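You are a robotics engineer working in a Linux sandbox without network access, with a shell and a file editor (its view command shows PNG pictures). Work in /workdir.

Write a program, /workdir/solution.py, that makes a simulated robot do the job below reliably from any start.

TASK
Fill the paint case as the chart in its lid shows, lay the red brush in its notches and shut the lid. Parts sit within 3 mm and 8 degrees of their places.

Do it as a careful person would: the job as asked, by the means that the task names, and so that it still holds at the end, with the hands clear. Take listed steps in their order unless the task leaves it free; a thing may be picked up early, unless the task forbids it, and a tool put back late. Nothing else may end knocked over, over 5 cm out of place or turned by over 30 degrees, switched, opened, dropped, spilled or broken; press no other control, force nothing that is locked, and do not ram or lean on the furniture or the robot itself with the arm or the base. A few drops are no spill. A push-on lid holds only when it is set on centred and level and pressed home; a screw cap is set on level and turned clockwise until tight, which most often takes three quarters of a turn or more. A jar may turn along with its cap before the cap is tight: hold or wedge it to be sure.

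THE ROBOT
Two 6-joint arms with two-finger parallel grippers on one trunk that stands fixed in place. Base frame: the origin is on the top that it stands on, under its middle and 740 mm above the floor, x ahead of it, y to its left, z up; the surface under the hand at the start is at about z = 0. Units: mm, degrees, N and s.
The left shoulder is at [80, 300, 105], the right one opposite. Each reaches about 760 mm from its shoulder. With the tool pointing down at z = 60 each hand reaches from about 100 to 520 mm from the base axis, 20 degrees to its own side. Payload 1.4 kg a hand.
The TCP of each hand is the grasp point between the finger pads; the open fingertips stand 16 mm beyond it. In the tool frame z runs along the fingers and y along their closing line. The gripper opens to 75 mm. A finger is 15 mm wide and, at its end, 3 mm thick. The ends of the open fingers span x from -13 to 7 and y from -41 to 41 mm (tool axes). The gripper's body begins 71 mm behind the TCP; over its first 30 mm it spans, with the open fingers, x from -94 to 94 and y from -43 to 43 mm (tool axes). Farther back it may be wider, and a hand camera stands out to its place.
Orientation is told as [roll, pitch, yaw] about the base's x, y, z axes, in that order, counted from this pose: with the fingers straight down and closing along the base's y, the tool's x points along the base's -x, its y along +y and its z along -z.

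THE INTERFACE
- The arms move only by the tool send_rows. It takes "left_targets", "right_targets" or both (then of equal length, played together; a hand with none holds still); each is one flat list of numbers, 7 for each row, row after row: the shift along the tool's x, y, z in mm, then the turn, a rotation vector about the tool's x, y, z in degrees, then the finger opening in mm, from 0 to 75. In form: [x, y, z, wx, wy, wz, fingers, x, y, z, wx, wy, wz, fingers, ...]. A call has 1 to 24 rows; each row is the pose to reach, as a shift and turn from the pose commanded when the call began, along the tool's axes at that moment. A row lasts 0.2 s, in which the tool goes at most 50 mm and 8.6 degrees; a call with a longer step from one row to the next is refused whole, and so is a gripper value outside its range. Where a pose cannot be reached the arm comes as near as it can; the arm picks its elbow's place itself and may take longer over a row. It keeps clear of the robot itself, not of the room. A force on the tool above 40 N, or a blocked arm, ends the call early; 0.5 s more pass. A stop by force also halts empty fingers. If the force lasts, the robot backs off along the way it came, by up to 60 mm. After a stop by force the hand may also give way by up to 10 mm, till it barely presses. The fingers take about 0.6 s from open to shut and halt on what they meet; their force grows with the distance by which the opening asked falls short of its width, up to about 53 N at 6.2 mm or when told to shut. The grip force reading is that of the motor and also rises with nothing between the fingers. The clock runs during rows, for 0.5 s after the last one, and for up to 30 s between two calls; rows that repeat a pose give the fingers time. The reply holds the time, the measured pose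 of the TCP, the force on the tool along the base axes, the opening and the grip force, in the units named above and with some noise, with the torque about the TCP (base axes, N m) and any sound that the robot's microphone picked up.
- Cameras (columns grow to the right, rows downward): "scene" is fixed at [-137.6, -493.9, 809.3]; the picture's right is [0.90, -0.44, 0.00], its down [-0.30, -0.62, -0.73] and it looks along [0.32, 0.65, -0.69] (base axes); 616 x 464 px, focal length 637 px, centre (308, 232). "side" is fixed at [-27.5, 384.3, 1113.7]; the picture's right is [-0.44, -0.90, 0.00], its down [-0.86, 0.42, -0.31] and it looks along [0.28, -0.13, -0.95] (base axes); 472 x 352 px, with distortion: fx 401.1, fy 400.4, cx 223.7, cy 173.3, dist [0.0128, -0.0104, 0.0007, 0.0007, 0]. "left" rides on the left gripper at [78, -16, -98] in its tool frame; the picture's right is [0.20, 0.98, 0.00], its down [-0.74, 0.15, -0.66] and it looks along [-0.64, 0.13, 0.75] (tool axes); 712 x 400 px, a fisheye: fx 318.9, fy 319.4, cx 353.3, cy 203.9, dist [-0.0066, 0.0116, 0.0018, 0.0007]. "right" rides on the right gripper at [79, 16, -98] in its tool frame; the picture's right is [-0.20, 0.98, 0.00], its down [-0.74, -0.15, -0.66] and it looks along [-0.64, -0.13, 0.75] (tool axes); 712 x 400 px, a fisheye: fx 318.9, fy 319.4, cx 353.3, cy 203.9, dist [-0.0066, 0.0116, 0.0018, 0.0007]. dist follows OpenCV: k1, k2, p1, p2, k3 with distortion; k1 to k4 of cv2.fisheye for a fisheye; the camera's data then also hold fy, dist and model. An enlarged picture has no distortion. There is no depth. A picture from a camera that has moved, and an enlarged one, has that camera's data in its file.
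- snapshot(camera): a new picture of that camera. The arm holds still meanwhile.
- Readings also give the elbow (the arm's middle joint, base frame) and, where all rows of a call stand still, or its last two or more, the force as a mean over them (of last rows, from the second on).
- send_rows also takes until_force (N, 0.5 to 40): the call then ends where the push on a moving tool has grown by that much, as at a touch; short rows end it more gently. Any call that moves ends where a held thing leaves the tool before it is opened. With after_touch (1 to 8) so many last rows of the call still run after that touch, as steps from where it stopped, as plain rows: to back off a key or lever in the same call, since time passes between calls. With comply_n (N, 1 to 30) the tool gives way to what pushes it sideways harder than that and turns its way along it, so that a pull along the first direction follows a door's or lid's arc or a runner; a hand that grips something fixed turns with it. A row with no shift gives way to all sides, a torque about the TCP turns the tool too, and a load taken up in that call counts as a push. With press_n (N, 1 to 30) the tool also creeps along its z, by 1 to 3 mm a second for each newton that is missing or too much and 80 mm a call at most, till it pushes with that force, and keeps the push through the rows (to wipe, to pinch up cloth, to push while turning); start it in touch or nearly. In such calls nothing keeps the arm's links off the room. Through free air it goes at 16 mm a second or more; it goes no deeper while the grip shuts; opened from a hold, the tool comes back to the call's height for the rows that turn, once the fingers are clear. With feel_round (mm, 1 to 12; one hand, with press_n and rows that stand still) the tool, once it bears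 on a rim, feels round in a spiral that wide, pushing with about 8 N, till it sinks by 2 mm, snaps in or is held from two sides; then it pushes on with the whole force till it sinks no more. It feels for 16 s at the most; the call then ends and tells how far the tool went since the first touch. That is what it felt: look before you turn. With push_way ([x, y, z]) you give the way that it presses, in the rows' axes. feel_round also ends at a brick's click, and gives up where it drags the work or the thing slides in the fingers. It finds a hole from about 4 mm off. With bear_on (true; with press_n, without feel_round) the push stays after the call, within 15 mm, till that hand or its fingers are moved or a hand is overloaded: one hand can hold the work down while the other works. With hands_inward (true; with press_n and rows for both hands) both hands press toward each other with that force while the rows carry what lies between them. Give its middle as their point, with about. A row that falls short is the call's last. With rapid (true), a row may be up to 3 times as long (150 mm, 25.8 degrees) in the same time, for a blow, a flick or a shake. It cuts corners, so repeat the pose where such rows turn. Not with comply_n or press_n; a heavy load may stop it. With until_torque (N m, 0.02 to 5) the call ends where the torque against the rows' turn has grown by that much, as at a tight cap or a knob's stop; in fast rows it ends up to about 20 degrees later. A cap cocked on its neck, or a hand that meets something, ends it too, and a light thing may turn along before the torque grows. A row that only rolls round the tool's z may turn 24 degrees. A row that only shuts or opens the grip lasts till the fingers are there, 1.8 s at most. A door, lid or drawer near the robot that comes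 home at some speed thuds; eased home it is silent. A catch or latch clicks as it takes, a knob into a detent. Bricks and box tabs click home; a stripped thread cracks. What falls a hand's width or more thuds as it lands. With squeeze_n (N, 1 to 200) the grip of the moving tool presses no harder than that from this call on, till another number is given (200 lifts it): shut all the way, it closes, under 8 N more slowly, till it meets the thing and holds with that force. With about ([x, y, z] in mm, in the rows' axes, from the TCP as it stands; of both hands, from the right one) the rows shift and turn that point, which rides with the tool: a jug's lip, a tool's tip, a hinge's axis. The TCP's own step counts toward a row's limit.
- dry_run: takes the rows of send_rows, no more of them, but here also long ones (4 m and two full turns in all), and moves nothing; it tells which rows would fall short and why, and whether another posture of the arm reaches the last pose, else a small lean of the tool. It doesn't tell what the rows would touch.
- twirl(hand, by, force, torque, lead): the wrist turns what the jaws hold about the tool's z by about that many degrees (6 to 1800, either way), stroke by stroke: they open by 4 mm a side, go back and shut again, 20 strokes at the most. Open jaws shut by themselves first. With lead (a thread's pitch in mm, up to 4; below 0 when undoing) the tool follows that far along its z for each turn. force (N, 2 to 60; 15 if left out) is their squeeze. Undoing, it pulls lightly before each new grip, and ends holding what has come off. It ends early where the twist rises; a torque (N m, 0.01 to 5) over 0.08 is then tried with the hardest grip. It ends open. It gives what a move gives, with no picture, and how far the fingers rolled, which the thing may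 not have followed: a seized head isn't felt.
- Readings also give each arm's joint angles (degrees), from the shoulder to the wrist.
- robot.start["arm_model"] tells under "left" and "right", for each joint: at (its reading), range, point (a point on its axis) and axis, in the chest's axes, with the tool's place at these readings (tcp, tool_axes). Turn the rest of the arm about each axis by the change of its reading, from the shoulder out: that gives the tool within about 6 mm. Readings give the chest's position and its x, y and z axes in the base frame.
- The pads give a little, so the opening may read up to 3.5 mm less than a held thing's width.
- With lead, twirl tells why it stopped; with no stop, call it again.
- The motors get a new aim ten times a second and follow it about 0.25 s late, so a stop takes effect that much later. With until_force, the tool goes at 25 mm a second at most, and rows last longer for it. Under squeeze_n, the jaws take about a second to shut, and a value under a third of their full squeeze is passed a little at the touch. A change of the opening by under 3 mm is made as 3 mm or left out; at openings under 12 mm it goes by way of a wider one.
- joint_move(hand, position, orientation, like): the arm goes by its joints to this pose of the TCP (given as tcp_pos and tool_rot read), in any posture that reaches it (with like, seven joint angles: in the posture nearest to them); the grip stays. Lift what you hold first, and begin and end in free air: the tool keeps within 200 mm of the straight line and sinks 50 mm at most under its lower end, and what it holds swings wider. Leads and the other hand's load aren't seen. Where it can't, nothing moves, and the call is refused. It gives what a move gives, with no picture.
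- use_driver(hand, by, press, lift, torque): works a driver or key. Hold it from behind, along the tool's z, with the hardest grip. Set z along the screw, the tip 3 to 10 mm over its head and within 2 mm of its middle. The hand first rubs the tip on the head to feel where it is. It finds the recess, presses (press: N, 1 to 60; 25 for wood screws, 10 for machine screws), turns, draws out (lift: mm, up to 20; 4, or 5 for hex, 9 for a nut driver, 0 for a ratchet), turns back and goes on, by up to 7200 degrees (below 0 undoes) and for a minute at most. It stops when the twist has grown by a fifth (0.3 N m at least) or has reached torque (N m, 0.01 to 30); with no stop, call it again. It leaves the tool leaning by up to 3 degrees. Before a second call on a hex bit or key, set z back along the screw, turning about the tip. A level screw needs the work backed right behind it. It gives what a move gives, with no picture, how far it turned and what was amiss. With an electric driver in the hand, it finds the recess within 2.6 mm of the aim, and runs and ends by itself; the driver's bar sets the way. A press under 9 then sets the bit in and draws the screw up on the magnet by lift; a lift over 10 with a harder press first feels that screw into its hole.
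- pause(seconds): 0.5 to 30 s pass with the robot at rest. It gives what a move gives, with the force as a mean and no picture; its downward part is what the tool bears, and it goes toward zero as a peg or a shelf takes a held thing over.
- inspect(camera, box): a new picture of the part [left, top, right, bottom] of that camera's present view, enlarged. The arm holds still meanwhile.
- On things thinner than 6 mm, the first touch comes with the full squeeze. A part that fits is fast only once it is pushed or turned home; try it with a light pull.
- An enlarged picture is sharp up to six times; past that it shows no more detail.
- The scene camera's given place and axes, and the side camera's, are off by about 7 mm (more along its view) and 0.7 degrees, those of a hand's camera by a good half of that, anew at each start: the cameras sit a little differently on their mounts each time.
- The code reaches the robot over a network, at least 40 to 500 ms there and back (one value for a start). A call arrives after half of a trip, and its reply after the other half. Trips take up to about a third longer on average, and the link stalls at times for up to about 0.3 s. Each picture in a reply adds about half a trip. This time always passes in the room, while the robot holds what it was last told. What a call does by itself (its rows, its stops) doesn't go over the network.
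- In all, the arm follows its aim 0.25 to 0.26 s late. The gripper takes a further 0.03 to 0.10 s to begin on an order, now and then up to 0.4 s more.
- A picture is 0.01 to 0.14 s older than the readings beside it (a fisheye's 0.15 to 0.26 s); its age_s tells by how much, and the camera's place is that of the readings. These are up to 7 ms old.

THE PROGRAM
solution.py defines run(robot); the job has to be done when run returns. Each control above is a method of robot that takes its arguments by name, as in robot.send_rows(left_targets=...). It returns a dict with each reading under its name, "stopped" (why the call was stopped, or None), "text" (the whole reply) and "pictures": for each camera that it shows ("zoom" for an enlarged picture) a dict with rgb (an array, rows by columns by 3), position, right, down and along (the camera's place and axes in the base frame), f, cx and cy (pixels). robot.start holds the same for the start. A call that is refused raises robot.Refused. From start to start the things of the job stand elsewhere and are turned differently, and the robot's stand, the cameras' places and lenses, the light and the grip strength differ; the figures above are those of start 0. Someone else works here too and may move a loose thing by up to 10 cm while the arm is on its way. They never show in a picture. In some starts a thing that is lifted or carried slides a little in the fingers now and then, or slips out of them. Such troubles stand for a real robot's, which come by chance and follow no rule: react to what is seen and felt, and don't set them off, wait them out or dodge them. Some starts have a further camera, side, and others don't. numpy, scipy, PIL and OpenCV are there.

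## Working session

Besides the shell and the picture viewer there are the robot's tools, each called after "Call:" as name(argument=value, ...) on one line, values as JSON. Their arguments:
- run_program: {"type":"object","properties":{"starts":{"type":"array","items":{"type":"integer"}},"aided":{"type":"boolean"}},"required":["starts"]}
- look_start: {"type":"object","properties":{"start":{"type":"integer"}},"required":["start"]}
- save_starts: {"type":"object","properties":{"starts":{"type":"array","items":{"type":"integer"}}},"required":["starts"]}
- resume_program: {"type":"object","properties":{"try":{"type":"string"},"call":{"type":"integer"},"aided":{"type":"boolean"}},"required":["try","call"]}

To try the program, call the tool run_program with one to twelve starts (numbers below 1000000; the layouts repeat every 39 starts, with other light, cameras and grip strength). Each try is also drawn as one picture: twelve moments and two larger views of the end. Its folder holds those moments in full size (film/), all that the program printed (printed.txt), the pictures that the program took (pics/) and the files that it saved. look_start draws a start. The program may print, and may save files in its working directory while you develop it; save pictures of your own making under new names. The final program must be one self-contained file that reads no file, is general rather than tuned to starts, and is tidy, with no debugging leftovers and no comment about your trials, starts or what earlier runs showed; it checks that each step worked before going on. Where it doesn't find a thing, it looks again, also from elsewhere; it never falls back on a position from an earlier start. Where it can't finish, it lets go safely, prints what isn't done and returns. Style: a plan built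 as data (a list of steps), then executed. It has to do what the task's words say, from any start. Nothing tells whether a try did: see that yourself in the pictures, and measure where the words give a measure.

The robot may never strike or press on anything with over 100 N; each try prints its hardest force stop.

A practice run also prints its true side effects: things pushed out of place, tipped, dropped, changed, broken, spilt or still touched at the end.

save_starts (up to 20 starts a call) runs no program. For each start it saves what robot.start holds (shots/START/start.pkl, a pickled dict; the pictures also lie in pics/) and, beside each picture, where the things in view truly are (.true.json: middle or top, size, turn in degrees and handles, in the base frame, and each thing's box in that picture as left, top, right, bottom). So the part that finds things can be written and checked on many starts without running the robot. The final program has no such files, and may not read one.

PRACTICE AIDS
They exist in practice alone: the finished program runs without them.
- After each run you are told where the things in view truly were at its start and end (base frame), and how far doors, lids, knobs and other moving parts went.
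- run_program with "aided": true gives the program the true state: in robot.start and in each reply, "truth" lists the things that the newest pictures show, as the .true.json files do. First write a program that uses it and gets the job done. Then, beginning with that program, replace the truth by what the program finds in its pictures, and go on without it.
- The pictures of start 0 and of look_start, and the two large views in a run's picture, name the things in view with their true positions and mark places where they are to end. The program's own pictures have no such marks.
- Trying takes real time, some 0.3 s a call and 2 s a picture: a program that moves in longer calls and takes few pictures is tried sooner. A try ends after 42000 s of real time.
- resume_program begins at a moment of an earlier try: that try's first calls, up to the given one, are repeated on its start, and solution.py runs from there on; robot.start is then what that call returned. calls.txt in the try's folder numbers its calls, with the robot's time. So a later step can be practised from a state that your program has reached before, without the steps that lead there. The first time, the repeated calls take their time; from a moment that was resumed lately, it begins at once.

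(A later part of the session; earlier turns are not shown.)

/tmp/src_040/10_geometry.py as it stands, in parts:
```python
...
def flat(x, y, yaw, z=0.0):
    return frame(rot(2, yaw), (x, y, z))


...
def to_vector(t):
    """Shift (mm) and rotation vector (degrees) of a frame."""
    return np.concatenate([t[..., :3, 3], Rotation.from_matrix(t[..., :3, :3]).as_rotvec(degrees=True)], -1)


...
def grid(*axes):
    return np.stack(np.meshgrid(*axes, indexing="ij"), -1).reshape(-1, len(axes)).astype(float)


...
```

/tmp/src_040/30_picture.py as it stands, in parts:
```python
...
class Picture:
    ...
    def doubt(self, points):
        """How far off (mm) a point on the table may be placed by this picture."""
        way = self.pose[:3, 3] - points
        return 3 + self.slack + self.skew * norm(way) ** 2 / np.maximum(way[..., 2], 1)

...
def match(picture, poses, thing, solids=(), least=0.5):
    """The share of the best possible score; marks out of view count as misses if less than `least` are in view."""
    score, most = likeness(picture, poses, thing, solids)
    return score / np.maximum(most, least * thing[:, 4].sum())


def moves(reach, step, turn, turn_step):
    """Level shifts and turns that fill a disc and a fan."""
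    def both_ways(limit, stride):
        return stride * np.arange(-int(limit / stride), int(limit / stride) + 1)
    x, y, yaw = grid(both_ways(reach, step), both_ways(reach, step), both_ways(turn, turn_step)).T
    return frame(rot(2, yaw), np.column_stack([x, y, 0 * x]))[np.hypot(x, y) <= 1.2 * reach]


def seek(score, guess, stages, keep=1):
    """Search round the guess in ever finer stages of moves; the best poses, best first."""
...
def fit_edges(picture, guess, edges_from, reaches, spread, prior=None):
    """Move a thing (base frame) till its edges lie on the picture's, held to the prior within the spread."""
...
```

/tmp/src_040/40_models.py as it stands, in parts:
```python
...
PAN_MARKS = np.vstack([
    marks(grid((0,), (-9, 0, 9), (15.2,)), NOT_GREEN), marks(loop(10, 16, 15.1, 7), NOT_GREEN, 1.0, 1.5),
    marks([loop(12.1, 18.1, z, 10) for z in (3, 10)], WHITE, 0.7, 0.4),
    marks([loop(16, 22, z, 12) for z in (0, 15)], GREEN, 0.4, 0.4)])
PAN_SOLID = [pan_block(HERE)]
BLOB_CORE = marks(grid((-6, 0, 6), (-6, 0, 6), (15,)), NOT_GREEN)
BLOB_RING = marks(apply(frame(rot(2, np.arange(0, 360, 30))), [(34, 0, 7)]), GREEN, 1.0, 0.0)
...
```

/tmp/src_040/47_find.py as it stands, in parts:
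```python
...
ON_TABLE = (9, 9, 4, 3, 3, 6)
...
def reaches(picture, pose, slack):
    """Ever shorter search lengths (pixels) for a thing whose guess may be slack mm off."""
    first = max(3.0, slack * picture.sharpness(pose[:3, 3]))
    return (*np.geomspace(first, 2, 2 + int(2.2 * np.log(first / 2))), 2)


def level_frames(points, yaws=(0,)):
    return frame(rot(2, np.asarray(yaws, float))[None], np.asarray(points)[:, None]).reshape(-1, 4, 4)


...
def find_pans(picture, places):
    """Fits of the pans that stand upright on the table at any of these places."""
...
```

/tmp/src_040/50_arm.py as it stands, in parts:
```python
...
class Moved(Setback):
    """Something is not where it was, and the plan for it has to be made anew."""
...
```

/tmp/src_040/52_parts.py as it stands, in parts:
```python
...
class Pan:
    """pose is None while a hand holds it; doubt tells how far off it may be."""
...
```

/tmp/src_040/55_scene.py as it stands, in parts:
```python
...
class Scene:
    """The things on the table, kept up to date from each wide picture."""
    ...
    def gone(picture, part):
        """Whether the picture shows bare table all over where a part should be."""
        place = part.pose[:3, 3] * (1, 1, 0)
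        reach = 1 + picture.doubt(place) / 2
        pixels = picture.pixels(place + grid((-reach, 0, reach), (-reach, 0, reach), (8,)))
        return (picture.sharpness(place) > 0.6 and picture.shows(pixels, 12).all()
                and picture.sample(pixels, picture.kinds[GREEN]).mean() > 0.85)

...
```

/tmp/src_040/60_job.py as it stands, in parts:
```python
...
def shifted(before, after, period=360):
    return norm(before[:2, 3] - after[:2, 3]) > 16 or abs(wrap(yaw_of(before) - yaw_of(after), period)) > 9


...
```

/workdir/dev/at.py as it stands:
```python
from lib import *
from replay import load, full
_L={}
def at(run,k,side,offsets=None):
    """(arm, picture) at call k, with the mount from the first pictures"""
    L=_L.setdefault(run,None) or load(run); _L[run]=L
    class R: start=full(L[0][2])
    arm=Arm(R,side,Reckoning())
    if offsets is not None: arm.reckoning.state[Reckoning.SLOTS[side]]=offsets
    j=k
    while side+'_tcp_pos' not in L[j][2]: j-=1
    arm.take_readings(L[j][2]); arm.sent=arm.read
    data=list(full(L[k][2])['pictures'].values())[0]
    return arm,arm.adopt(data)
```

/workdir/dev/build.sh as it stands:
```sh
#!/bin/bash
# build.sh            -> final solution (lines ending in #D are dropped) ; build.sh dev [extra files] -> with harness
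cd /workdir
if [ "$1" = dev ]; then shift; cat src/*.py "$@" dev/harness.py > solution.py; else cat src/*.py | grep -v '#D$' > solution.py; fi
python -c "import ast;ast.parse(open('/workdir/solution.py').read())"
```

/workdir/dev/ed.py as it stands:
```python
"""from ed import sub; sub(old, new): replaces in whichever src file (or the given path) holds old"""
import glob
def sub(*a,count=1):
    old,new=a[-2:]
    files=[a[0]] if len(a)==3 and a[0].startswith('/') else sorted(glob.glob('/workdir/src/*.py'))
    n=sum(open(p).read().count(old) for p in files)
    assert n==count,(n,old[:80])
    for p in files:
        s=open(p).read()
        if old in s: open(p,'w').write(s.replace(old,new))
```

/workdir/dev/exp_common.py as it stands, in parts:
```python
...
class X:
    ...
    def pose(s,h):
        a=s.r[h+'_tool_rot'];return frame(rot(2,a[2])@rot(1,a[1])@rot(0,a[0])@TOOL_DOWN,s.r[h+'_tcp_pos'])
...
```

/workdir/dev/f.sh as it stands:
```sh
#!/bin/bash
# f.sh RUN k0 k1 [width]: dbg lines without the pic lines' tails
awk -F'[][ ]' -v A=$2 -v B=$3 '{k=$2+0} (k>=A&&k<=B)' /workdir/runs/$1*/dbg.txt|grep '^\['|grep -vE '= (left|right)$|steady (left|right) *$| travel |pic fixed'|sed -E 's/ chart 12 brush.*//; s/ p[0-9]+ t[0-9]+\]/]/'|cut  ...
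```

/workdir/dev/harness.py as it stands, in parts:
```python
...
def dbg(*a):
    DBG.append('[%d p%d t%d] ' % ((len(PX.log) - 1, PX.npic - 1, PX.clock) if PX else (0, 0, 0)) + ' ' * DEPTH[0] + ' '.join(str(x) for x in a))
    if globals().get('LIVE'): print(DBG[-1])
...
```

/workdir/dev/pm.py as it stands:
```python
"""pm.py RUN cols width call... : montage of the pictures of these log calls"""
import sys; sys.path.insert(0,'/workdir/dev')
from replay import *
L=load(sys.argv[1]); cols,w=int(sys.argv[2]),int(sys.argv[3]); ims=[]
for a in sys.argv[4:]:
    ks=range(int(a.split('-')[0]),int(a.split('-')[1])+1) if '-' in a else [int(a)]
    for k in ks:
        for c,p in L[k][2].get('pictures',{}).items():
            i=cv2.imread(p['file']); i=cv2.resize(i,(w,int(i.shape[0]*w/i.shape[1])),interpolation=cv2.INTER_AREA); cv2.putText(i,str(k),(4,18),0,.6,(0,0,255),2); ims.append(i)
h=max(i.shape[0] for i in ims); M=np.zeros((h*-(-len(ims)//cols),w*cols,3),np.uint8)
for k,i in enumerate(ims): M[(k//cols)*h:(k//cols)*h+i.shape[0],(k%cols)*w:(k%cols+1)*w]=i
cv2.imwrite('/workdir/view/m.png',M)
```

```bash
cd /workdir; dev/f.sh 040_start188 28 100 150 | grep -vE "gaps|load 0|lodged" | head -70; echo ....; dev/f.sh 040_start188 322 445 150 | grep -vE "gaps|load 0|lodged" | head -110
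```

```text
[28]    pic left case ('0.81', (2, -1)) pans 12 as 12
[30]   pic left case ('0.78', (3, -1)) pans 12 as 12
[33]   turn_lid Fork(left -50,-163 f-1 [-37.  15.]>[-25.  15.] end 55 r50) 95.0 
[36]   lid width 18.6
[36]   turn_lid Fork(left -50,-163 f-1 [-37.  15.]>[-25.  15.] end 55 r50) 55.0 
[41]   lid width 18.6
[41]  move_aside pan(587 52 0 y70 t0) = Move(-2.4 right w36 (-14 1 22 y-172 t41) ->(117 -133 0 y141 t0))
[41]  put_aside pan(587 52 0 y70 t0) Move(-2.4 right w36 (-14 1 22 y-172 t41) ->(117 -133 0 y141 t0))
[41]   pick pan(587 52 0 y70 t0) Move(-2.4 right w36 (-14 1 22 y-172 t41) ->(117 -133 0 y141 t0))
[43]     pic right case None pans 12 as 12
[45]    pic right case None pans 11 as 11
[45]    !! Moved the pan was not where it had been
[46]  leave_lid_open Fork(left -50,-163 f-1 [-37.  15.]>[-25.  15.] end 55 r50)
[46]   turn_lid Fork(left -50,-163 f-1 [-37.  15.]>[-25.  15.] end 55 r50) 112.0 
[51]   pic left case ('0.78', (4, -1)) pans 11 as 11
[51]  look_where_it_fell 
[51] attempt fetch out pans from behind the lid
[51]  best_hold [pan(320 68 0 y180 t0)] = Fork(left -90,-163 f-1 [-37.  15.]>[-25.  15.] end 55 r50) (5s cpu)
[51]  take_lid Fork(left -90,-163 f-1 [-37.  15.]>[-25.  15.] end 55 r50)
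[53]   pic left case ('0.80', (4, -1)) pans 11 as 11
[56]   turn_lid Fork(left -90,-163 f-1 [-37.  15.]>[-25.  15.] end 55 r50) 95.0 
[59]   lid width 18.3
[59]   turn_lid Fork(left -90,-163 f-1 [-37.  15.]>[-25.  15.] end 55 r50) 55.0 
[64]   lid width 18.6
[64]  view 260 0.9
[66]   pic right case None pans 11 as 11
[66]  view 260 0.9
[68]   pic right case None pans 11 as 11
[68]  view 260 0.9
[71]   pic right case None pans 11 as 11
[71]  view 260 0.9
[73]   pic right case None pans 11 as 11
[74]  leave_lid_open Fork(left -90,-163 f-1 [-37.  15.]>[-25.  15.] end 55 r50)
[74]   turn_lid Fork(left -90,-163 f-1 [-37.  15.]>[-25.  15.] end 55 r50) 112.0 
[79]   pic left case ('0.80', (3, -1)) pans 11 as 11
[79] attempt fill well 1 of the back row
[79]  look_where_it_fell 
[79]  look_round [] 2 
[79]  move_aside pan(194 43 0 y34 t0) -inf = Move(56.0 left w36 (-7 2 22 y2 t14) ->(223 344 0 y-101 t0)) (4s cpu)
[79]  put_aside pan(194 43 0 y34 t0) Move(56.0 left w36 (-7 2 22 y2 t14) ->(223 344 0 y-101 t0))
[79]   pick pan(194 43 0 y34 t0) Move(56.0 left w36 (-7 2 22 y2 t14) ->(223 344 0 y-101 t0))
[81]     pic left case None pans 11 as 11
[83]    pic left case None pans 11 as 11
[84]    colour [0.9  0.62 0.04] [0.89 0.61 0.05] 3.079770721246088
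[86]    !! Moved the pan was not where it had been
[88]   pic left case None pans 10 as 10
[88]  look_where_it_fell
[88]   view 230 0.9
[90]    pic right case None pans 11 as 11
[91]   fallen? 0.75 (276 -5 9 y-127 t9) (278 -11 15 y-127 t0)
[91]   fallen? 0.73 (276 -5 10 y-126 t8) (277 -11 15 y-126 t0)
[92]   fallen? 0.80 (277 -6 12 y-124 t9) (277 -10 15 y-124 t0)
[92]   fallen? 0.79 (277 -6 12 y-124 t10) (277 -10 15 y-124 t0)
[92]   fallen? 0.77 (276 -5 12 y-127 t9) (277 -10 15 y-127 t0)
[92]   view 230 0.9
[94]    pic left case None pans 11 as 11
[95]   fallen? 0.72 (193 43 -0 y33 t2) (193 43 0 y33 t0)
[95]   fallen? 0.66 (193 43 -0 y33 t2) (193 44 0 y33 t0)
[95]   fallen? 0.66 (193 43 -0 y33 t2) (193 44 0 y33 t0)
[95]   fallen? 0.66 (193 43 -0 y33 t2) (193 44 0 y33 t0)
[95]   fallen? 0.64 (192 41 -3 y34 t6) (192 43 0 y34 t0)
[96]   view 230 0.9
[98]    pic right case None pans 11 as 11
[99]   fallen? 0.63 (282 1 4 y-125 t2) None
[99]   fallen? 0.61 (281 0 5 y-126 t3) None
[99]   fallen? 0.59 (280 -6 11 y-125 t5) (278 -10 15 y-125 t0)
[99]   fallen? 0.56 (279 -9 13 y-127 t5) (279 -10 15 y-127 t0)
[100]   fallen? 0.86 (279 -10 16 y-126 t1) (279 -9 15 y-126 t0)
[100]   fallen? 0.76 (278 -10 16 y-130 t6) (279 -11 15 y-130 t0)
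[100]   fallen? 0.73 (274 -13 -1 y79 t75) None
....
[322]     pic left case ('0.88', (2, 0)) pans 5 as 5
[324]    pic left case ('0.89', (1, 0)) pans 5 as 5
[327]    turn_lid Fork(left -50,-163 f-1 [-37.  15.]>[-25.  15.] end 55 r50) 95.0 
[330]    lid width 18.6
[330]    turn_lid Fork(left -50,-163 f-1 [-37.  15.]>[-25.  15.] end 55 r50) 55.0 
[335]    lid width 18.6
[335]   move_aside pan(592 53 0 y67 t0) = Move(-3.4 right w36 (-14 1 22 y-172 t41) ->(266 -179 0 y62 t0))
[335]   put_aside pan(592 53 0 y67 t0) Move(-3.4 right w36 (-14 1 22 y-172 t41) ->(266 -179 0 y62 t0))
[335]    pick pan(592 53 0 y67 t0) Move(-3.4 right w36 (-14 1 22 y-172 t41) ->(266 -179 0 y62 t0))
[337]      pic right case None pans 5 as 5
[339]     pic right case None pans 4 as 4
[339]     !! Moved the pan was not where it had been
[340]   leave_lid_open Fork(left -50,-163 f-1 [-37.  15.]>[-25.  15.] end 55 r50)
[340]    turn_lid Fork(left -50,-163 f-1 [-37.  15.]>[-25.  15.] end 55 r50) 112.0 
[345]    pic left case ('0.88', (1, -1)) pans 4 as 4
[345]  look_where_it_fell 
[345] attempt fill well 2 of the front row
[345]  look_where_it_fell 
[345]  look_again
[345]   scan_fixed
[357]  look_round [] 2 
[357]  clear_behind_lid [pan(584 51 0 y72 t0)]
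[357]   best_hold [pan(584 51 0 y72 t0)] = Fork(left -50,-163 f-1 [-37.  15.]>[-25.  15.] end 55 r50) (4s cpu)
[357]   take_lid Fork(left -50,-163 f-1 [-37.  15.]>[-25.  15.] end 55 r50)
[359]    pic left case ('0.88', (1, -1)) pans 5 as 5
[362]    turn_lid Fork(left -50,-163 f-1 [-37.  15.]>[-25.  15.] end 55 r50) 95.0 
[365]    lid width 18.3
[365]    turn_lid Fork(left -50,-163 f-1 [-37.  15.]>[-25.  15.] end 55 r50) 55.0 
[370]    lid width 18.6
[370]   move_aside pan(584 51 0 y72 t0) = Move(-2.4 right w36 (-14 1 22 y-172 t41) ->(269 -238 0 y-36 t0))
[370]   put_aside pan(584 51 0 y72 t0) Move(-2.4 right w36 (-14 1 22 y-172 t41) ->(269 -238 0 y-36 t0))
[370]    pick pan(584 51 0 y72 t0) Move(-2.4 right w36 (-14 1 22 y-172 t41) ->(269 -238 0 y-36 t0))
[372]      pic right case None pans 5 as 5
[374]     pic right case None pans 5 as 5
[374]     !! Moved the pan was not where it had been
[376]    pic right case None pans 5 as 5
[377]   leave_lid_open Fork(left -50,-163 f-1 [-37.  15.]>[-25.  15.] end 55 r50)
[377]    turn_lid Fork(left -50,-163 f-1 [-37.  15.]>[-25.  15.] end 55 r50) 112.0 
[382]    pic left case ('0.88', (1, -1)) pans 5 as 5
[382]  look_where_it_fell 
[382] attempt fill well 2 of the front row
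[382]  look_where_it_fell 
[382]  look_round [] 2 
[382]  clear_behind_lid [pan(597 59 0 y71 t0)]
[382]   best_hold [pan(597 59 0 y71 t0)]  (4s cpu)
[382]   look_round [  +4] 3 
[382]   !! Awkward the lid cannot be held aside
[382]  move_aside pan(597 59 0 y71 t0) -inf = Move(24.9 left w24 (4 8 23 y63 t40) ->(290 334 0 y38 t0))
[382]  put_aside pan(597 59 0 y71 t0) Move(24.9 left w24 (4 8 23 y63 t40) ->(290 334 0 y38 t0))
[382]   pick pan(597 59 0 y71 t0) Move(24.9 left w24 (4 8 23 y63 t40) ->(290 334 0 y38 t0))
[384]     pic left case None pans 5 as 5
[386]    pic left case None pans 5 as 5
[387]    colour [0.17 0.55 0.15] [0.19 0.52 0.16] 3.586843836827429
[389]    colour [0.22 0.62 0.2 ] [0.17 0.55 0.15] 4.091566030134189
[389]    close [-0.4 -0.7 -0.2 -0.5 -0.   0.4] [-1.6  0.3 -0.5  0.7  2.1 -0.1]
[391]    down [ 1.1 -0.1 -1.3 -0.1  0.1 -0.1]
[393]   set_down left (290 334 0 y38 t0)
[399]    let_go left 39.1 
[403]    pic left case ('0.66', (1, -2)) pans 5 as 5
[403]  pick pan(296 329 0 y37 t0) Move(18.6 left w24 (0 1 24 y-90 t10) ->(390 221 6 y1 t0))
[406]   pic left case ('0.79', (2, -1)) pans 5 as 5
[408]   colour [0.22 0.53 0.17] [0.17 0.55 0.15] 3.835674064491552
[408]   close [ 0.1 -0.9  0.3  0.6  1.4  0.2] [-1.6  0.3 -0.6  0.5  1.9  0.2]
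[410]   down [-0.5  0.8 -0.4  0.2 -0.1  0. ]
[412]  seat_pan left 7
[414]    pic left case ('0.87', (2, -2)) pans 5 as 5
[416]   pic left case ('0.89', (2, -2)) pans 5 as 5
[427]   let_go left 31.0 
[429]   confirm_seat left pan(390 220 6 y-180 t1) 7
[430] attempt fill well 3 of the front row
[430]  look_where_it_fell 
[430]  move_aside pan(170 -241 0 y83 t0) -inf = Move(59.2 right w36 (5 0 23 y180 t30) ->(237 -48 0 y-26 t0))
[430]  put_aside pan(170 -241 0 y83 t0) Move(59.2 right w36 (5 0 23 y180 t30) ->(237 -48 0 y-26 t0))
[430]   pick pan(170 -241 0 y83 t0) Move(59.2 right w36 (5 0 23 y180 t30) ->(237 -48 0 y-26 t0))
[433]    pic right case None pans 4 as 4
[433]    !! Moved the pan was not where it had been
[433]  look_where_it_fell 
[433] attempt fill well 3 of the front row
[433]  look_where_it_fell 
[433]  move_aside pan(179 -231 0 y97 t0) 11.5 = Move(60.9 right w36 (-1 0 23 y180 t0) ->(129 -98 0 y22 t0))
[433]  put_aside pan(179 -231 0 y97 t0) Move(60.9 right w36 (-1 0 23 y180 t0) ->(129 -98 0 y22 t0))
[433]   pick pan(179 -231 0 y97 t0) Move(60.9 right w36 (-1 0 23 y180 t0) ->(129 -98 0 y22 t0))
[435]    pic right case None pans 4 as 4
[437]    colour [0.3  0.17 0.08] [0.29 0.17 0.1 ] 3.9607426729192503
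[437]    close [-0.7  1.4  0.1  0.2  1.1  0.2] [-1.   0.5  0.5  2.1 -0.2 -2. ]
[439]    down [-0.3  0.2 -0.2  0.2 -0.2  0.2]
[441]   set_down right (129 -98 0 y22 t0)
[445]    let_go right 51.1 
```

```bash
cd /workdir; dev/f.sh 040_start188 100 125 150 | grep -vE "gaps|load 0|lodged" | head -40; python dev/pm.py 40_188 3 600 43 45 339 374 83 84 86 95 100
```

```text
[100]   fallen? 0.86 (279 -10 16 y-126 t1) (279 -9 15 y-126 t0)
[100]   fallen? 0.76 (278 -10 16 y-130 t6) (279 -11 15 y-130 t0)
[100]   fallen? 0.73 (274 -13 -1 y79 t75) None
[100]   fallen? 0.62 (281 -1 7 y-126 t3) (278 -9 15 y-126 t0)
[100]   fallen? 0.61 (280 -9 15 y-125 t6) (278 -10 15 y-125 t0)
[100]   fallen? 0.61 (280 -9 15 y-124 t6) (278 -10 15 y-124 t0)
[100]   fallen? 0.56 (274 -13 -3 y86 t84) None
[100]   view 230 0.9
[102]    pic left case None pans 11 as 11
[104]   view 230 0.9
[106]    pic right case ('0.76', (1, -1)) pans 11 as 11
[107]   fallen? 0.94 (276 -5 17 y-125 t2) (277 -5 15 y-125 t0)
[107]   fallen? 0.74 (198 44 0 y34 t1) (198 44 0 y34 t0)
[107] attempt fill well 1 of the back row
[107]  look_where_it_fell 
[107]  look_round [] 2 
[107]  move_aside pan(198 44 0 y34 t0) -inf = Move(53.0 left w36 (-5 2 22 y5 t31) ->(212 365 0 y141 t0)) (4s cpu)
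[107]  put_aside pan(198 44 0 y34 t0) Move(53.0 left w36 (-5 2 22 y5 t31) ->(212 365 0 y141 t0))
[107]   pick pan(198 44 0 y34 t0) Move(53.0 left w36 (-5 2 22 y5 t31) ->(212 365 0 y141 t0))
[110]     pic left case None pans 12 as 12
[112]    pic left case None pans 12 as 12
[114]    colour [1.06 0.75 0.08] [0.9  0.62 0.04] 3.9143848097802865
[114]    close [-0.8  0.1  1.3  0.8  1.3  0.1] [-1.4  0.2 -0.1  0.5  1.6  0.3]
[116]    down [-1.2 -0.4 -1.  -0.4  0.3  0.1]
[118]   set_down left (212 365 0 y141 t0)
```

View /workdir/view/m.png

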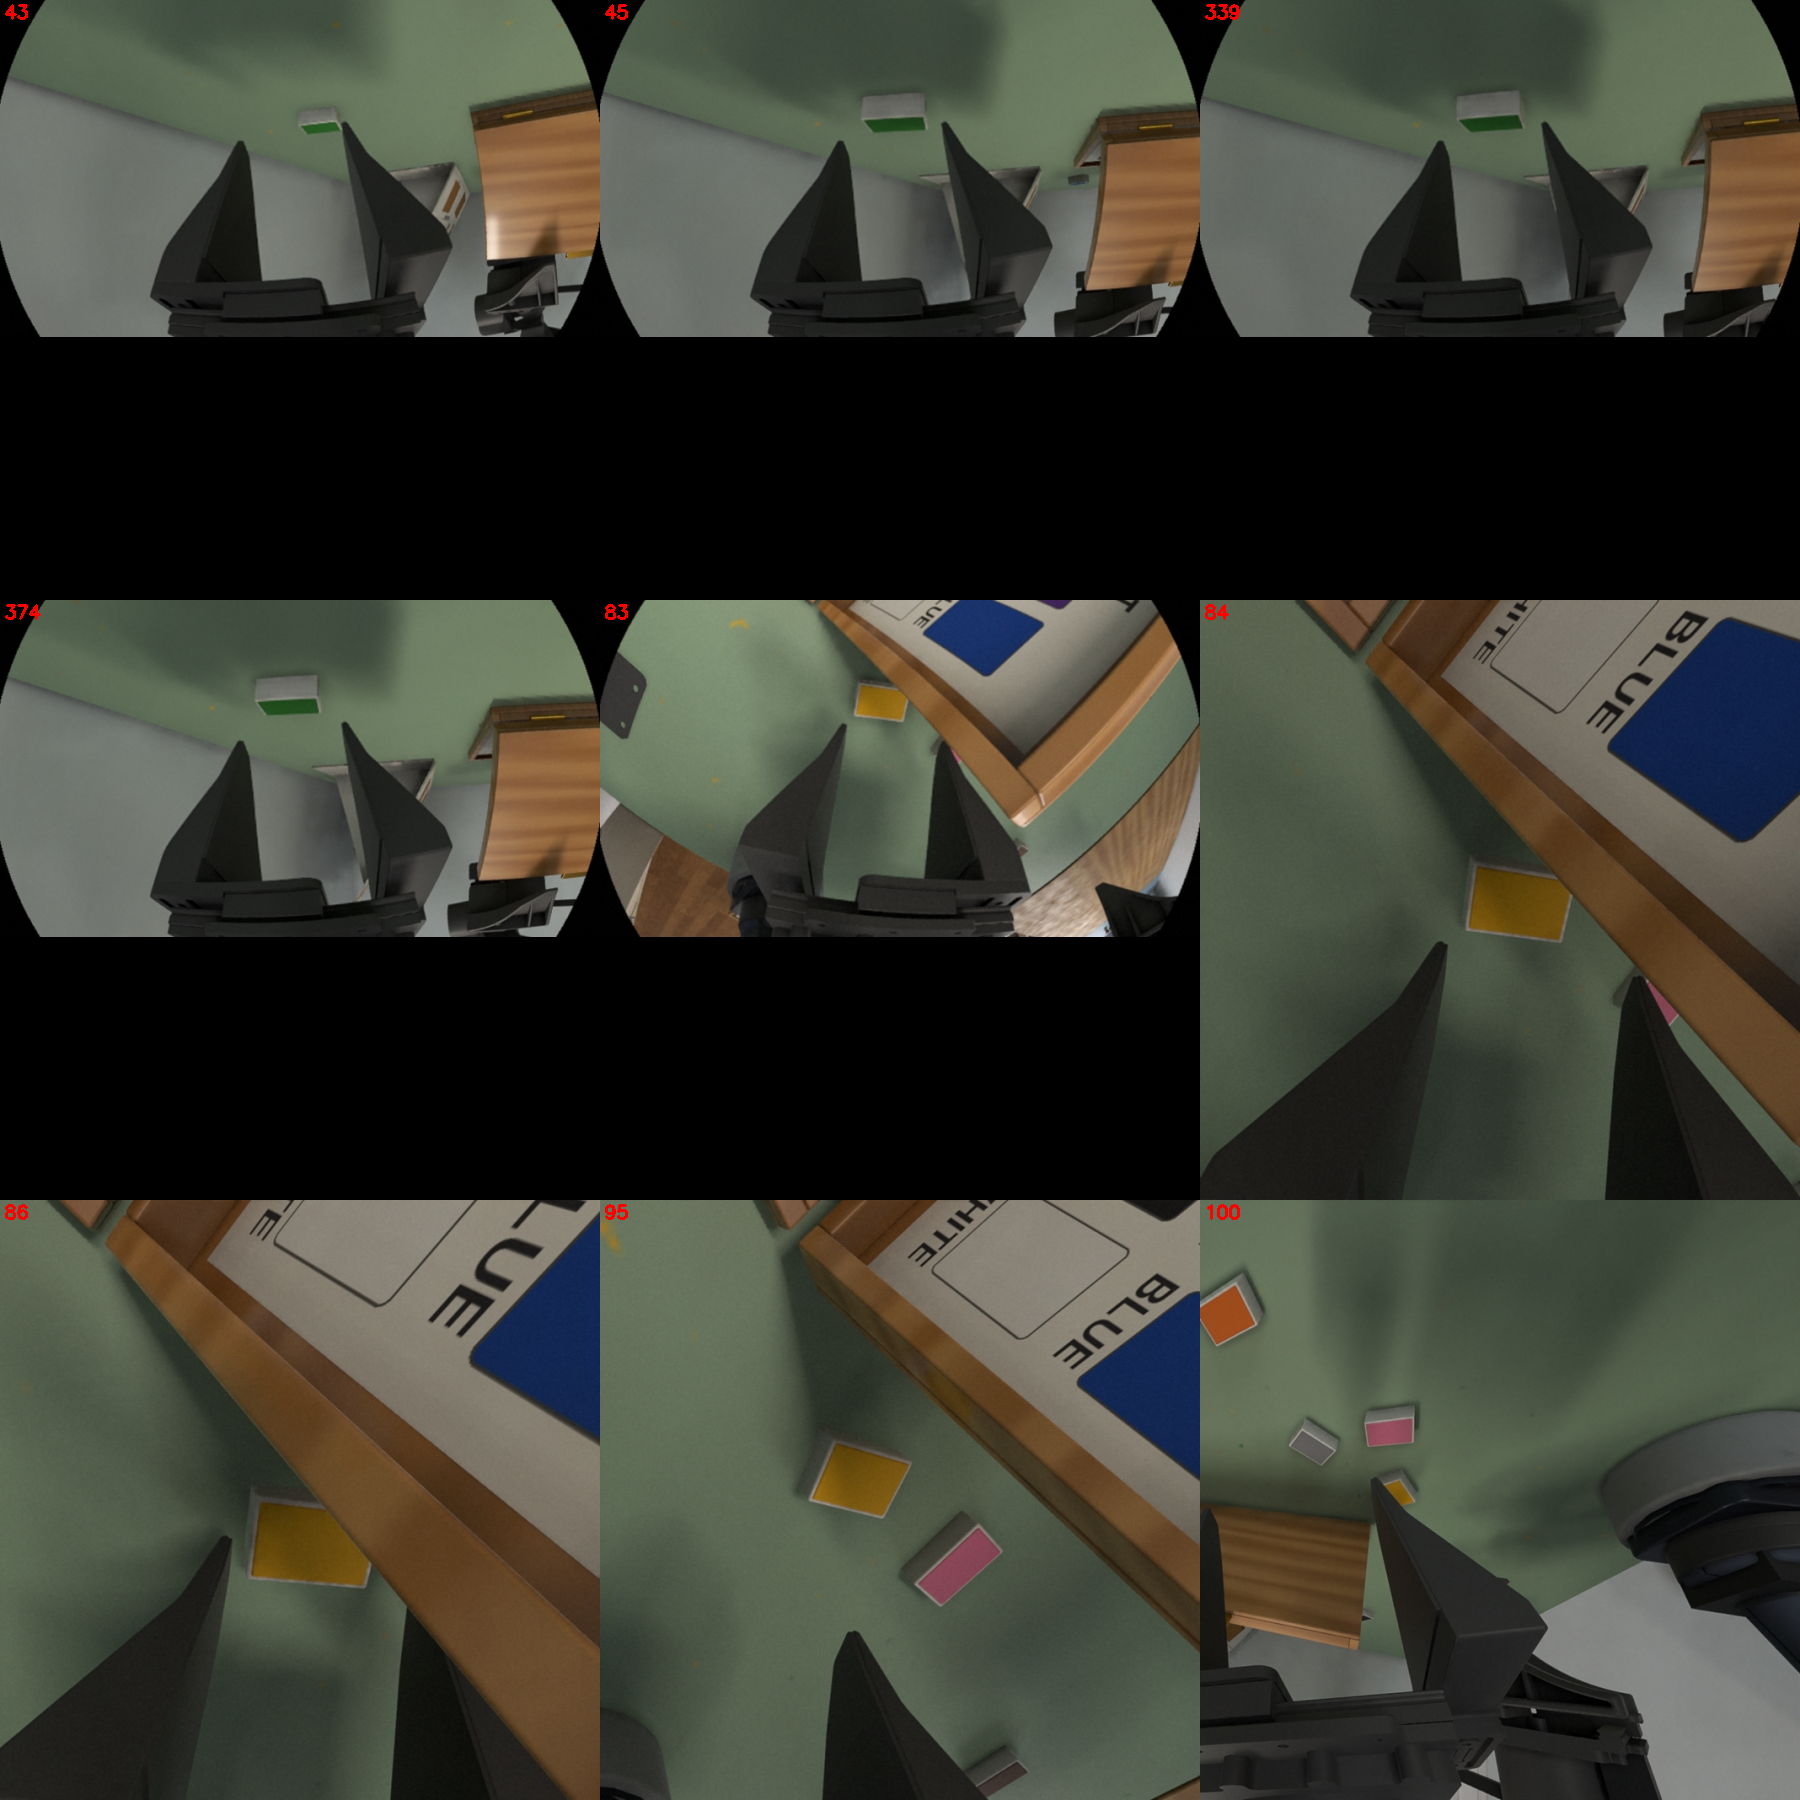

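```bash
cd /workdir/dev; grep -E '^\[(43|45|339|374|86|84) ' ../runs/040_start188/dbg.txt | grep "pic " | cut -c1-160; cat > t61.py <<'E'
from at import *
import re
D=open('/workdir/runs/040_start188/dbg.txt').read().split('\n')
for k,est in ((45,(587,52,70)),(339,(592,53,67)),(374,(584,51,72))):
    l=[x for x in D if x.startswith('[%d '%k) and 'pic right' in x][0]
    off=np.array(l[l.rindex('[')+1:l.rindex(']')].split(),float)
    arm,p=at('40_188',k,'right',off)
    p.slack,p.skew=2,np.radians(1.3)
    g=flat(*est)
    print(k,'cam',p.pose[:3,3],'doubt',p.doubt(g[:3,3]),'gone',Scene.gone(p,Pan(g,5)))
    places=g[:3,3]+grid(np.arange(-40,41,5),np.arange(-40,41,5),(0,))
    poses=level_frames(places)
    a=match(p,poses,BLOB_CORE); b=match(p,poses,BLOB_RING)
    print('  core',(a>.5).sum(),'ring',np.sort(b[a>.5])[-3:])
    P=level_frames(places,range(0,180,20)); s=match(p,P,PAN_MARKS,PAN_SOLID); best=P[s.argmax()]
    best=seek(lambda q:match(p,q,PAN_MARKS,PAN_SOLID),best,[moves(3,1.5,12,4)])[0]
    print('  best',to_vector(best),match(p,best[None],PAN_MARKS,PAN_SOLID))
    f=fit_edges(p,best,pan_edges,reaches(p,best,4),ON_TABLE); print('  fit',to_vector(f.pose),f.share,f.found,match(p,f.pose[None],PAN_MARKS,PAN_SOLID))
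    print('  find',[to_vector(f.pose) for f in find_pans(p,places)])
E
OMP_NUM_THREADS=1 python t61.py
```

```text
[43 p22 t97]     pic right case None pans 12 as 12 chart 12 brush (11, -2) [-0.7  0.4  0.6  2.3 -0.7 -1.5]
[45 p23 t100]    pic right case None pans 11 as 11 chart 12 brush (11, -2) [-0.7  0.4  0.6  2.3 -0.7 -1.5]
[339 p129 t693]     pic right case None pans 4 as 4 chart 12 brush (6, -1) [-0.9  0.8 -0.1  2.5 -0.3 -2. ]
[374 p145 t759]     pic right case None pans 5 as 5 chart 12 brush (7, -1) [-0.9  0.8 -0.1  2.5 -0.3 -2. ]
45 cam [522.23 -66.17  82.83] doubt 11.85362207971129 gone True
  core 34 ring [0.75 0.75 0.83]
  best [613.5  94.6   0.    0.    0.   56. ] [0.64]
  fit [615.55  95.47   2.87  -2.65  -2.42  66.08] 0.29740918 48.775105 [0.57]
  find []
339 cam [519.32 -62.01  81.62] doubt 11.997471908383229 gone True
  core 47 ring [0.8  0.8  0.83]
  best [617.  93.   0.   0.   0.  60.] [0.65]
  fit [620.17  91.81   0.51  -4.05  -3.19  62.73] 0.298244 48.912014 [0.59]
  find []
374 cam [520.02 -68.98  80.62] doubt 12.03215818363103 gone False
  core 62 ring [0.83 0.83 0.85]
  best [604.52  73.95   0.     0.     0.    72.  ] [0.84]
  fit [595.97  59.88   8.23   0.28  -1.4   71.97] 0.8764123 143.73161 [0.79]
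  find [array([595.97,  59.88,   8.23,   0.28,  -1.4 ,  71.97])]
```

```bash
cd /workdir/dev; cat > e3.py <<'E'
from ed import sub
sub('''    if part not in scene.pans + [scene.brush] or shifted(planned, part.pose, 180) or not still_wanted():
        raise Moved(f"the {part.NAME}")
''','''    if part not in scene.pans + [scene.brush]:
        arm.spoilt.append(planned @ grip.tool)
        raise Moved(f"the {part.NAME}")
    if shifted(planned, part.pose, 180) or not still_wanted():
        raise Moved(f"the {part.NAME}")
''')
E
PYTHONPATH=. python e3.py; cd ..; dev/build.sh dev; dev/f.sh 040_start184 270 300 150 | grep -vE "load 0" | head -50; dev/f.sh 040_start189 130 215 150 | grep -vE "load 0|pic " | head -50; dev/f.sh 040_start179 505 530 150 | grep -vE "load 0|pic " | head -30
```

```text
[271]   colour [0.14 0.48 0.13] [0.2  0.5  0.16] 4.025533851912158
[271]   close [-0.6  0.6 -0.   0.7 -0.4 -0.4] [ 0.9  0.3 -0.5 -2.9  0.3  2.7]
[273]   down [-0.5 -0.1 -0.7  0.3  0.3 -0.2]
[275]  seat_pan right 7
[278]    pic right case ('0.95', (14, 1)) pans 5 as 5
[279]    STOP send_rows stopped in row 10 (right hand): the held thing left the tool; the commanded pose is now the measured one
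[279]    !! Setback stopped in row 10 (right hand): the held thing left the tool; the commanded pose is now the measured one
[281]   pic right case ('0.81', (12, 1)) pans 4 as 4
[281]  look_where_it_fell
[281]   view 230 0.9
[283]    pic right case ('0.75', (13, 2)) pans 4 as 4
[284]   fallen? 1.06 (409 -33 12 y173 t1) (408 -33 11 y173 t1)
[284] attempt fill well 2 of the front row
[284]  view 165 0.9 0.8
[286]   pic right case ('0.79', (13, 1)) pans 5 as 5
[286]  confirm_seat right pan(408 -33 11 y173 t1) 7
[287]   lodged 7 None
[287]   !! Setback the pan does not sit in its well
[287]  look_where_it_fell
[287]   view 230 0.9
[289]    pic right case ('0.89', (13, 1)) pans 4 as 4
[290]   fallen? 1.09 (411 -35 5 y172 t10) (410 -34 13 y172 t10)
[290]  pick pan(410 -34 13 y172 t10) Move(15.3 right w36 (5 -0 26 y-0 t20) ->(416 -36 6 y168 t0))
[292]   pic right case ('0.77', (12, 1)) pans 5 as 5
[293]   colour [0.15 0.55 0.16] [0.14 0.48 0.13] 3.488545571941
[295]   colour [0.14 0.52 0.15] [0.14 0.48 0.13] 4.006006969903126
[295]   close [ 0.2  0.2 -0.6 -0.1 -0.   0.1] [ 1.2  0.4 -0.5 -2.5  0.2  2.7]
[297]   down [ 0.2 -2.1 -0.9 -0.1 -0.1  0. ]
[299]  seat_pan right 7
[130]   gaps [ 0.3 -0.5] h -4.6 pan [ 0.2 -1.  -4.3  0.1  1.1  0.2] held [ 4.8 -0.  23.9] sunk
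[130]   let_go left 31.0 
[132]   confirm_seat left pan(337 173 6 y-145 t1) 2
[133]    lodged 0 [-0.3  0.6 -1.3 -0.1 -0.8  0.1]
[133]    lodged 1 [-0.2  0.7 -1.3 -0.1 -0.2  0.1]
[133]    lodged 2 [ 0.1 -0.5 -0.1 -0.7  0.1  0.4]
[133] attempt fill well 4 of the back row
[133]  look_where_it_fell 
[133]  pick pan(-26 142 0 y146 t0) Move(24.6 left w36 (-3 0 24 y180 t10) ->(309 152 6 y35 t0))
[138]   colour [1.07 0.51 0.65] [0.98 0.48 0.6 ] 3.6960060690324106
[138]   close [ 4.   2.3 -2.8 -0.1 -3.  -0.4] [-1.1  0.1 -0.2 -0.2 -0.2 -0.7]
[140]   down [ 0.3 -0.5  0.1  0.2 -0.2  0. ]
[142]  seat_pan left 3
[149]   gaps [-5.7  0.7] h 29.7 pan [ 6.5  0.3 29.2  0.1 -2.8 -0.7] held [ 5.7  0.2 18.6] 
[151]   gaps [1.9 0.9] h 5.4 pan [-1.3  0.2  8.   4.4  6.   0.3] held [ 6.1 -0.  17.6] 
[153]   gaps [3.1 2.6] h 4.6 pan [-2.4  2.1  7.2  4.3  6.1 -0.4] held [ 6.   0.  17.7] 
[157]   gaps [1.2 1.5] h -1.8 pan [-0.4  0.9  1.4  5.3  7.  -0.3] held [ 6.   0.  17.7] sunk
[159]   gaps [-0.1  0.5] h -1.8 pan [ 0.8 -0.1  1.4  5.5  7.1 -0.1] held [ 6.   0.  17.7] sunk
[161]   gaps [-0.3  0.4] h -1.0 pan [ 0.9 -0.  -0.6  0.6  0.8 -0.3] held [ 6.   0.  17.7] sunk
[163]   gaps [-0.9 -0.8] h 10.5 pan [ 1.5 -1.2 10.5 -0.1  0.5 -0.1] held [ 6.   0.  17.7] 
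[165]   gaps [2.1 1.4] h 4.6 pan [-1.4  0.9  7.   4.3  5.1 -0.3] held [ 6.   0.1 17.8] 
[169]   gaps [1.6 1.5] h -1.4 pan [-0.9  0.9  1.5  5.2  6.4  0.1] held [ 6.   0.1 17.8] sunk
[171]   gaps [-0.1  0.5] h -1.7 pan [ 0.7 -0.2  1.4  5.6  6.6  0.2] held [ 6.   0.1 17.8] sunk
[174]   gaps [0.1 0.5] h -1.1 pan [ 0.6  0.1 -0.7  0.5  1.1 -0.5] held [ 6.   0.1 17.8] sunk
[176]   gaps [-0.4 -0.3] h 10.6 pan [ 1.1 -0.7 11.   0.7  1.  -0.7] held [ 6.  -0.  17.8] 
[178]   gaps [2.2 1.3] h 4.7 pan [-1.5  0.7  7.1  3.9  5.7 -0.2] held [ 6.   0.  17.7] 
[183]   gaps [1.7 1.9] h -1.6 pan [-1.   1.3  1.3  4.8  7.   0. ] held [ 6.   0.  17.7] sunk
[185]   gaps [0.9 1.1] h -1.9 pan [-0.2  0.5  1.3  5.3  7.3  0.1] held [ 6.   0.  17.7] sunk
[187]   gaps [-0.1  0.6] h -1.7 pan [ 0.7 -0.1  1.6  5.5  7.5  0.2] held [ 6.   0.  17.7] sunk
[190]   gaps [0.  0.5] h -1.0 pan [ 0.6  0.2 -0.6  0.5  1.1 -0.6] held [ 6.   0.  17.7] sunk
[192]   gaps [-0.9 -0.4] h 10.3 pan [ 1.6 -0.7 10.3 -0.3  0.6 -0.6] held [ 6.   0.1 17.8] 
[194]   gaps [2.  1.5] h 4.5 pan [-1.3  0.9  7.   4.4  5.6 -0.3] held [ 6.   0.1 17.7] 
[198]   gaps [0.3 1.5] h -1.7 pan [ 0.4  0.8  1.4  5.3  6.7 -0.1] held [ 6.   0.1 17.7] sunk
[200]   gaps [-0.1  0.5] h -1.7 pan [ 0.8 -0.1  1.4  5.5  6.8 -0.1] held [ 6.   0.1 17.7] sunk
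[203]   gaps [0.2 0.7] h -1.0 pan [ 0.3  0.2 -0.5  0.9  1.   0.1] held [ 6.   0.1 17.7] sunk
[204]   !! Awkward the pan did not go into its well
[206]  look_where_it_fell 
[206] attempt fill well 4 of the back row
[206]  set_down left
[212]   let_go left 51.2 
[505]  lay_in_notches right
[512]   brush off [ 1.3  0.9 26.3  0.6  0.1  0.3] held [ 1.1 -0.1 12.5]
[514]   brush off [ 1.7 -0.6 14.4 -0.  -0.6  0. ] held [ 1.2 -0.1 12.6]
[516]   brush off [-0.2 -0.6  8.4 -0.2 -0.3 -0. ] held [ 1.2 -0.1 12.6]
[517]   let_go right 16.0 
[520]   confirm_brush right
[521]    laid [ -2.  -56.1  15.2   0.2   0.3   0.1] [ -2.1 -56.1  15.2  -0.    0.    0.2]
[521]    !! Setback the brush does not lie right in its notches
[523]  look_where_it_fell 
[523] attempt lay the brush in its notches
[523]  view 165 0.9 1.0
[526]  confirm_brush right
[527]   laid [ -1.7 -56.1  15.4   0.6   0.6  -0.1] [ -1.7 -56.2  15.    0.    0.    0.1]
[527] attempt shut the lid
[527]  ease_lid_down
[527]   take_lid Fork(left 90,-163 f-1 [-37.  30.]>[45.  0.] end -4 r44)
```

```bash
cd /workdir; ls; cat dev/build.sh; diff -r /tmp/src_040 src
```

```text
dev
pics
runs
shots
solution.py
src
start0
view
#!/bin/bash
# build.sh            -> final solution (lines ending in #D are dropped) ; build.sh dev [extra files] -> with harness
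cd /workdir
if [ "$1" = dev ]; then shift; cat src/*.py "$@" dev/harness.py > solution.py; else cat src/*.py | grep -v '#D$' > solution.py; fi
python -c "import ast;ast.parse(open('/workdir/solution.py').read())"
diff -r /tmp/src_040/62_carry.py src/62_carry.py
172c172,175
<     if part not in scene.pans + [scene.brush] or shifted(planned, part.pose, 180) or not still_wanted():
---
>     if part not in scene.pans + [scene.brush]:
>         arm.spoilt.append(planned @ grip.tool)
>         raise Moved(f"the {part.NAME}")
>     if shifted(planned, part.pose, 180) or not still_wanted():
```

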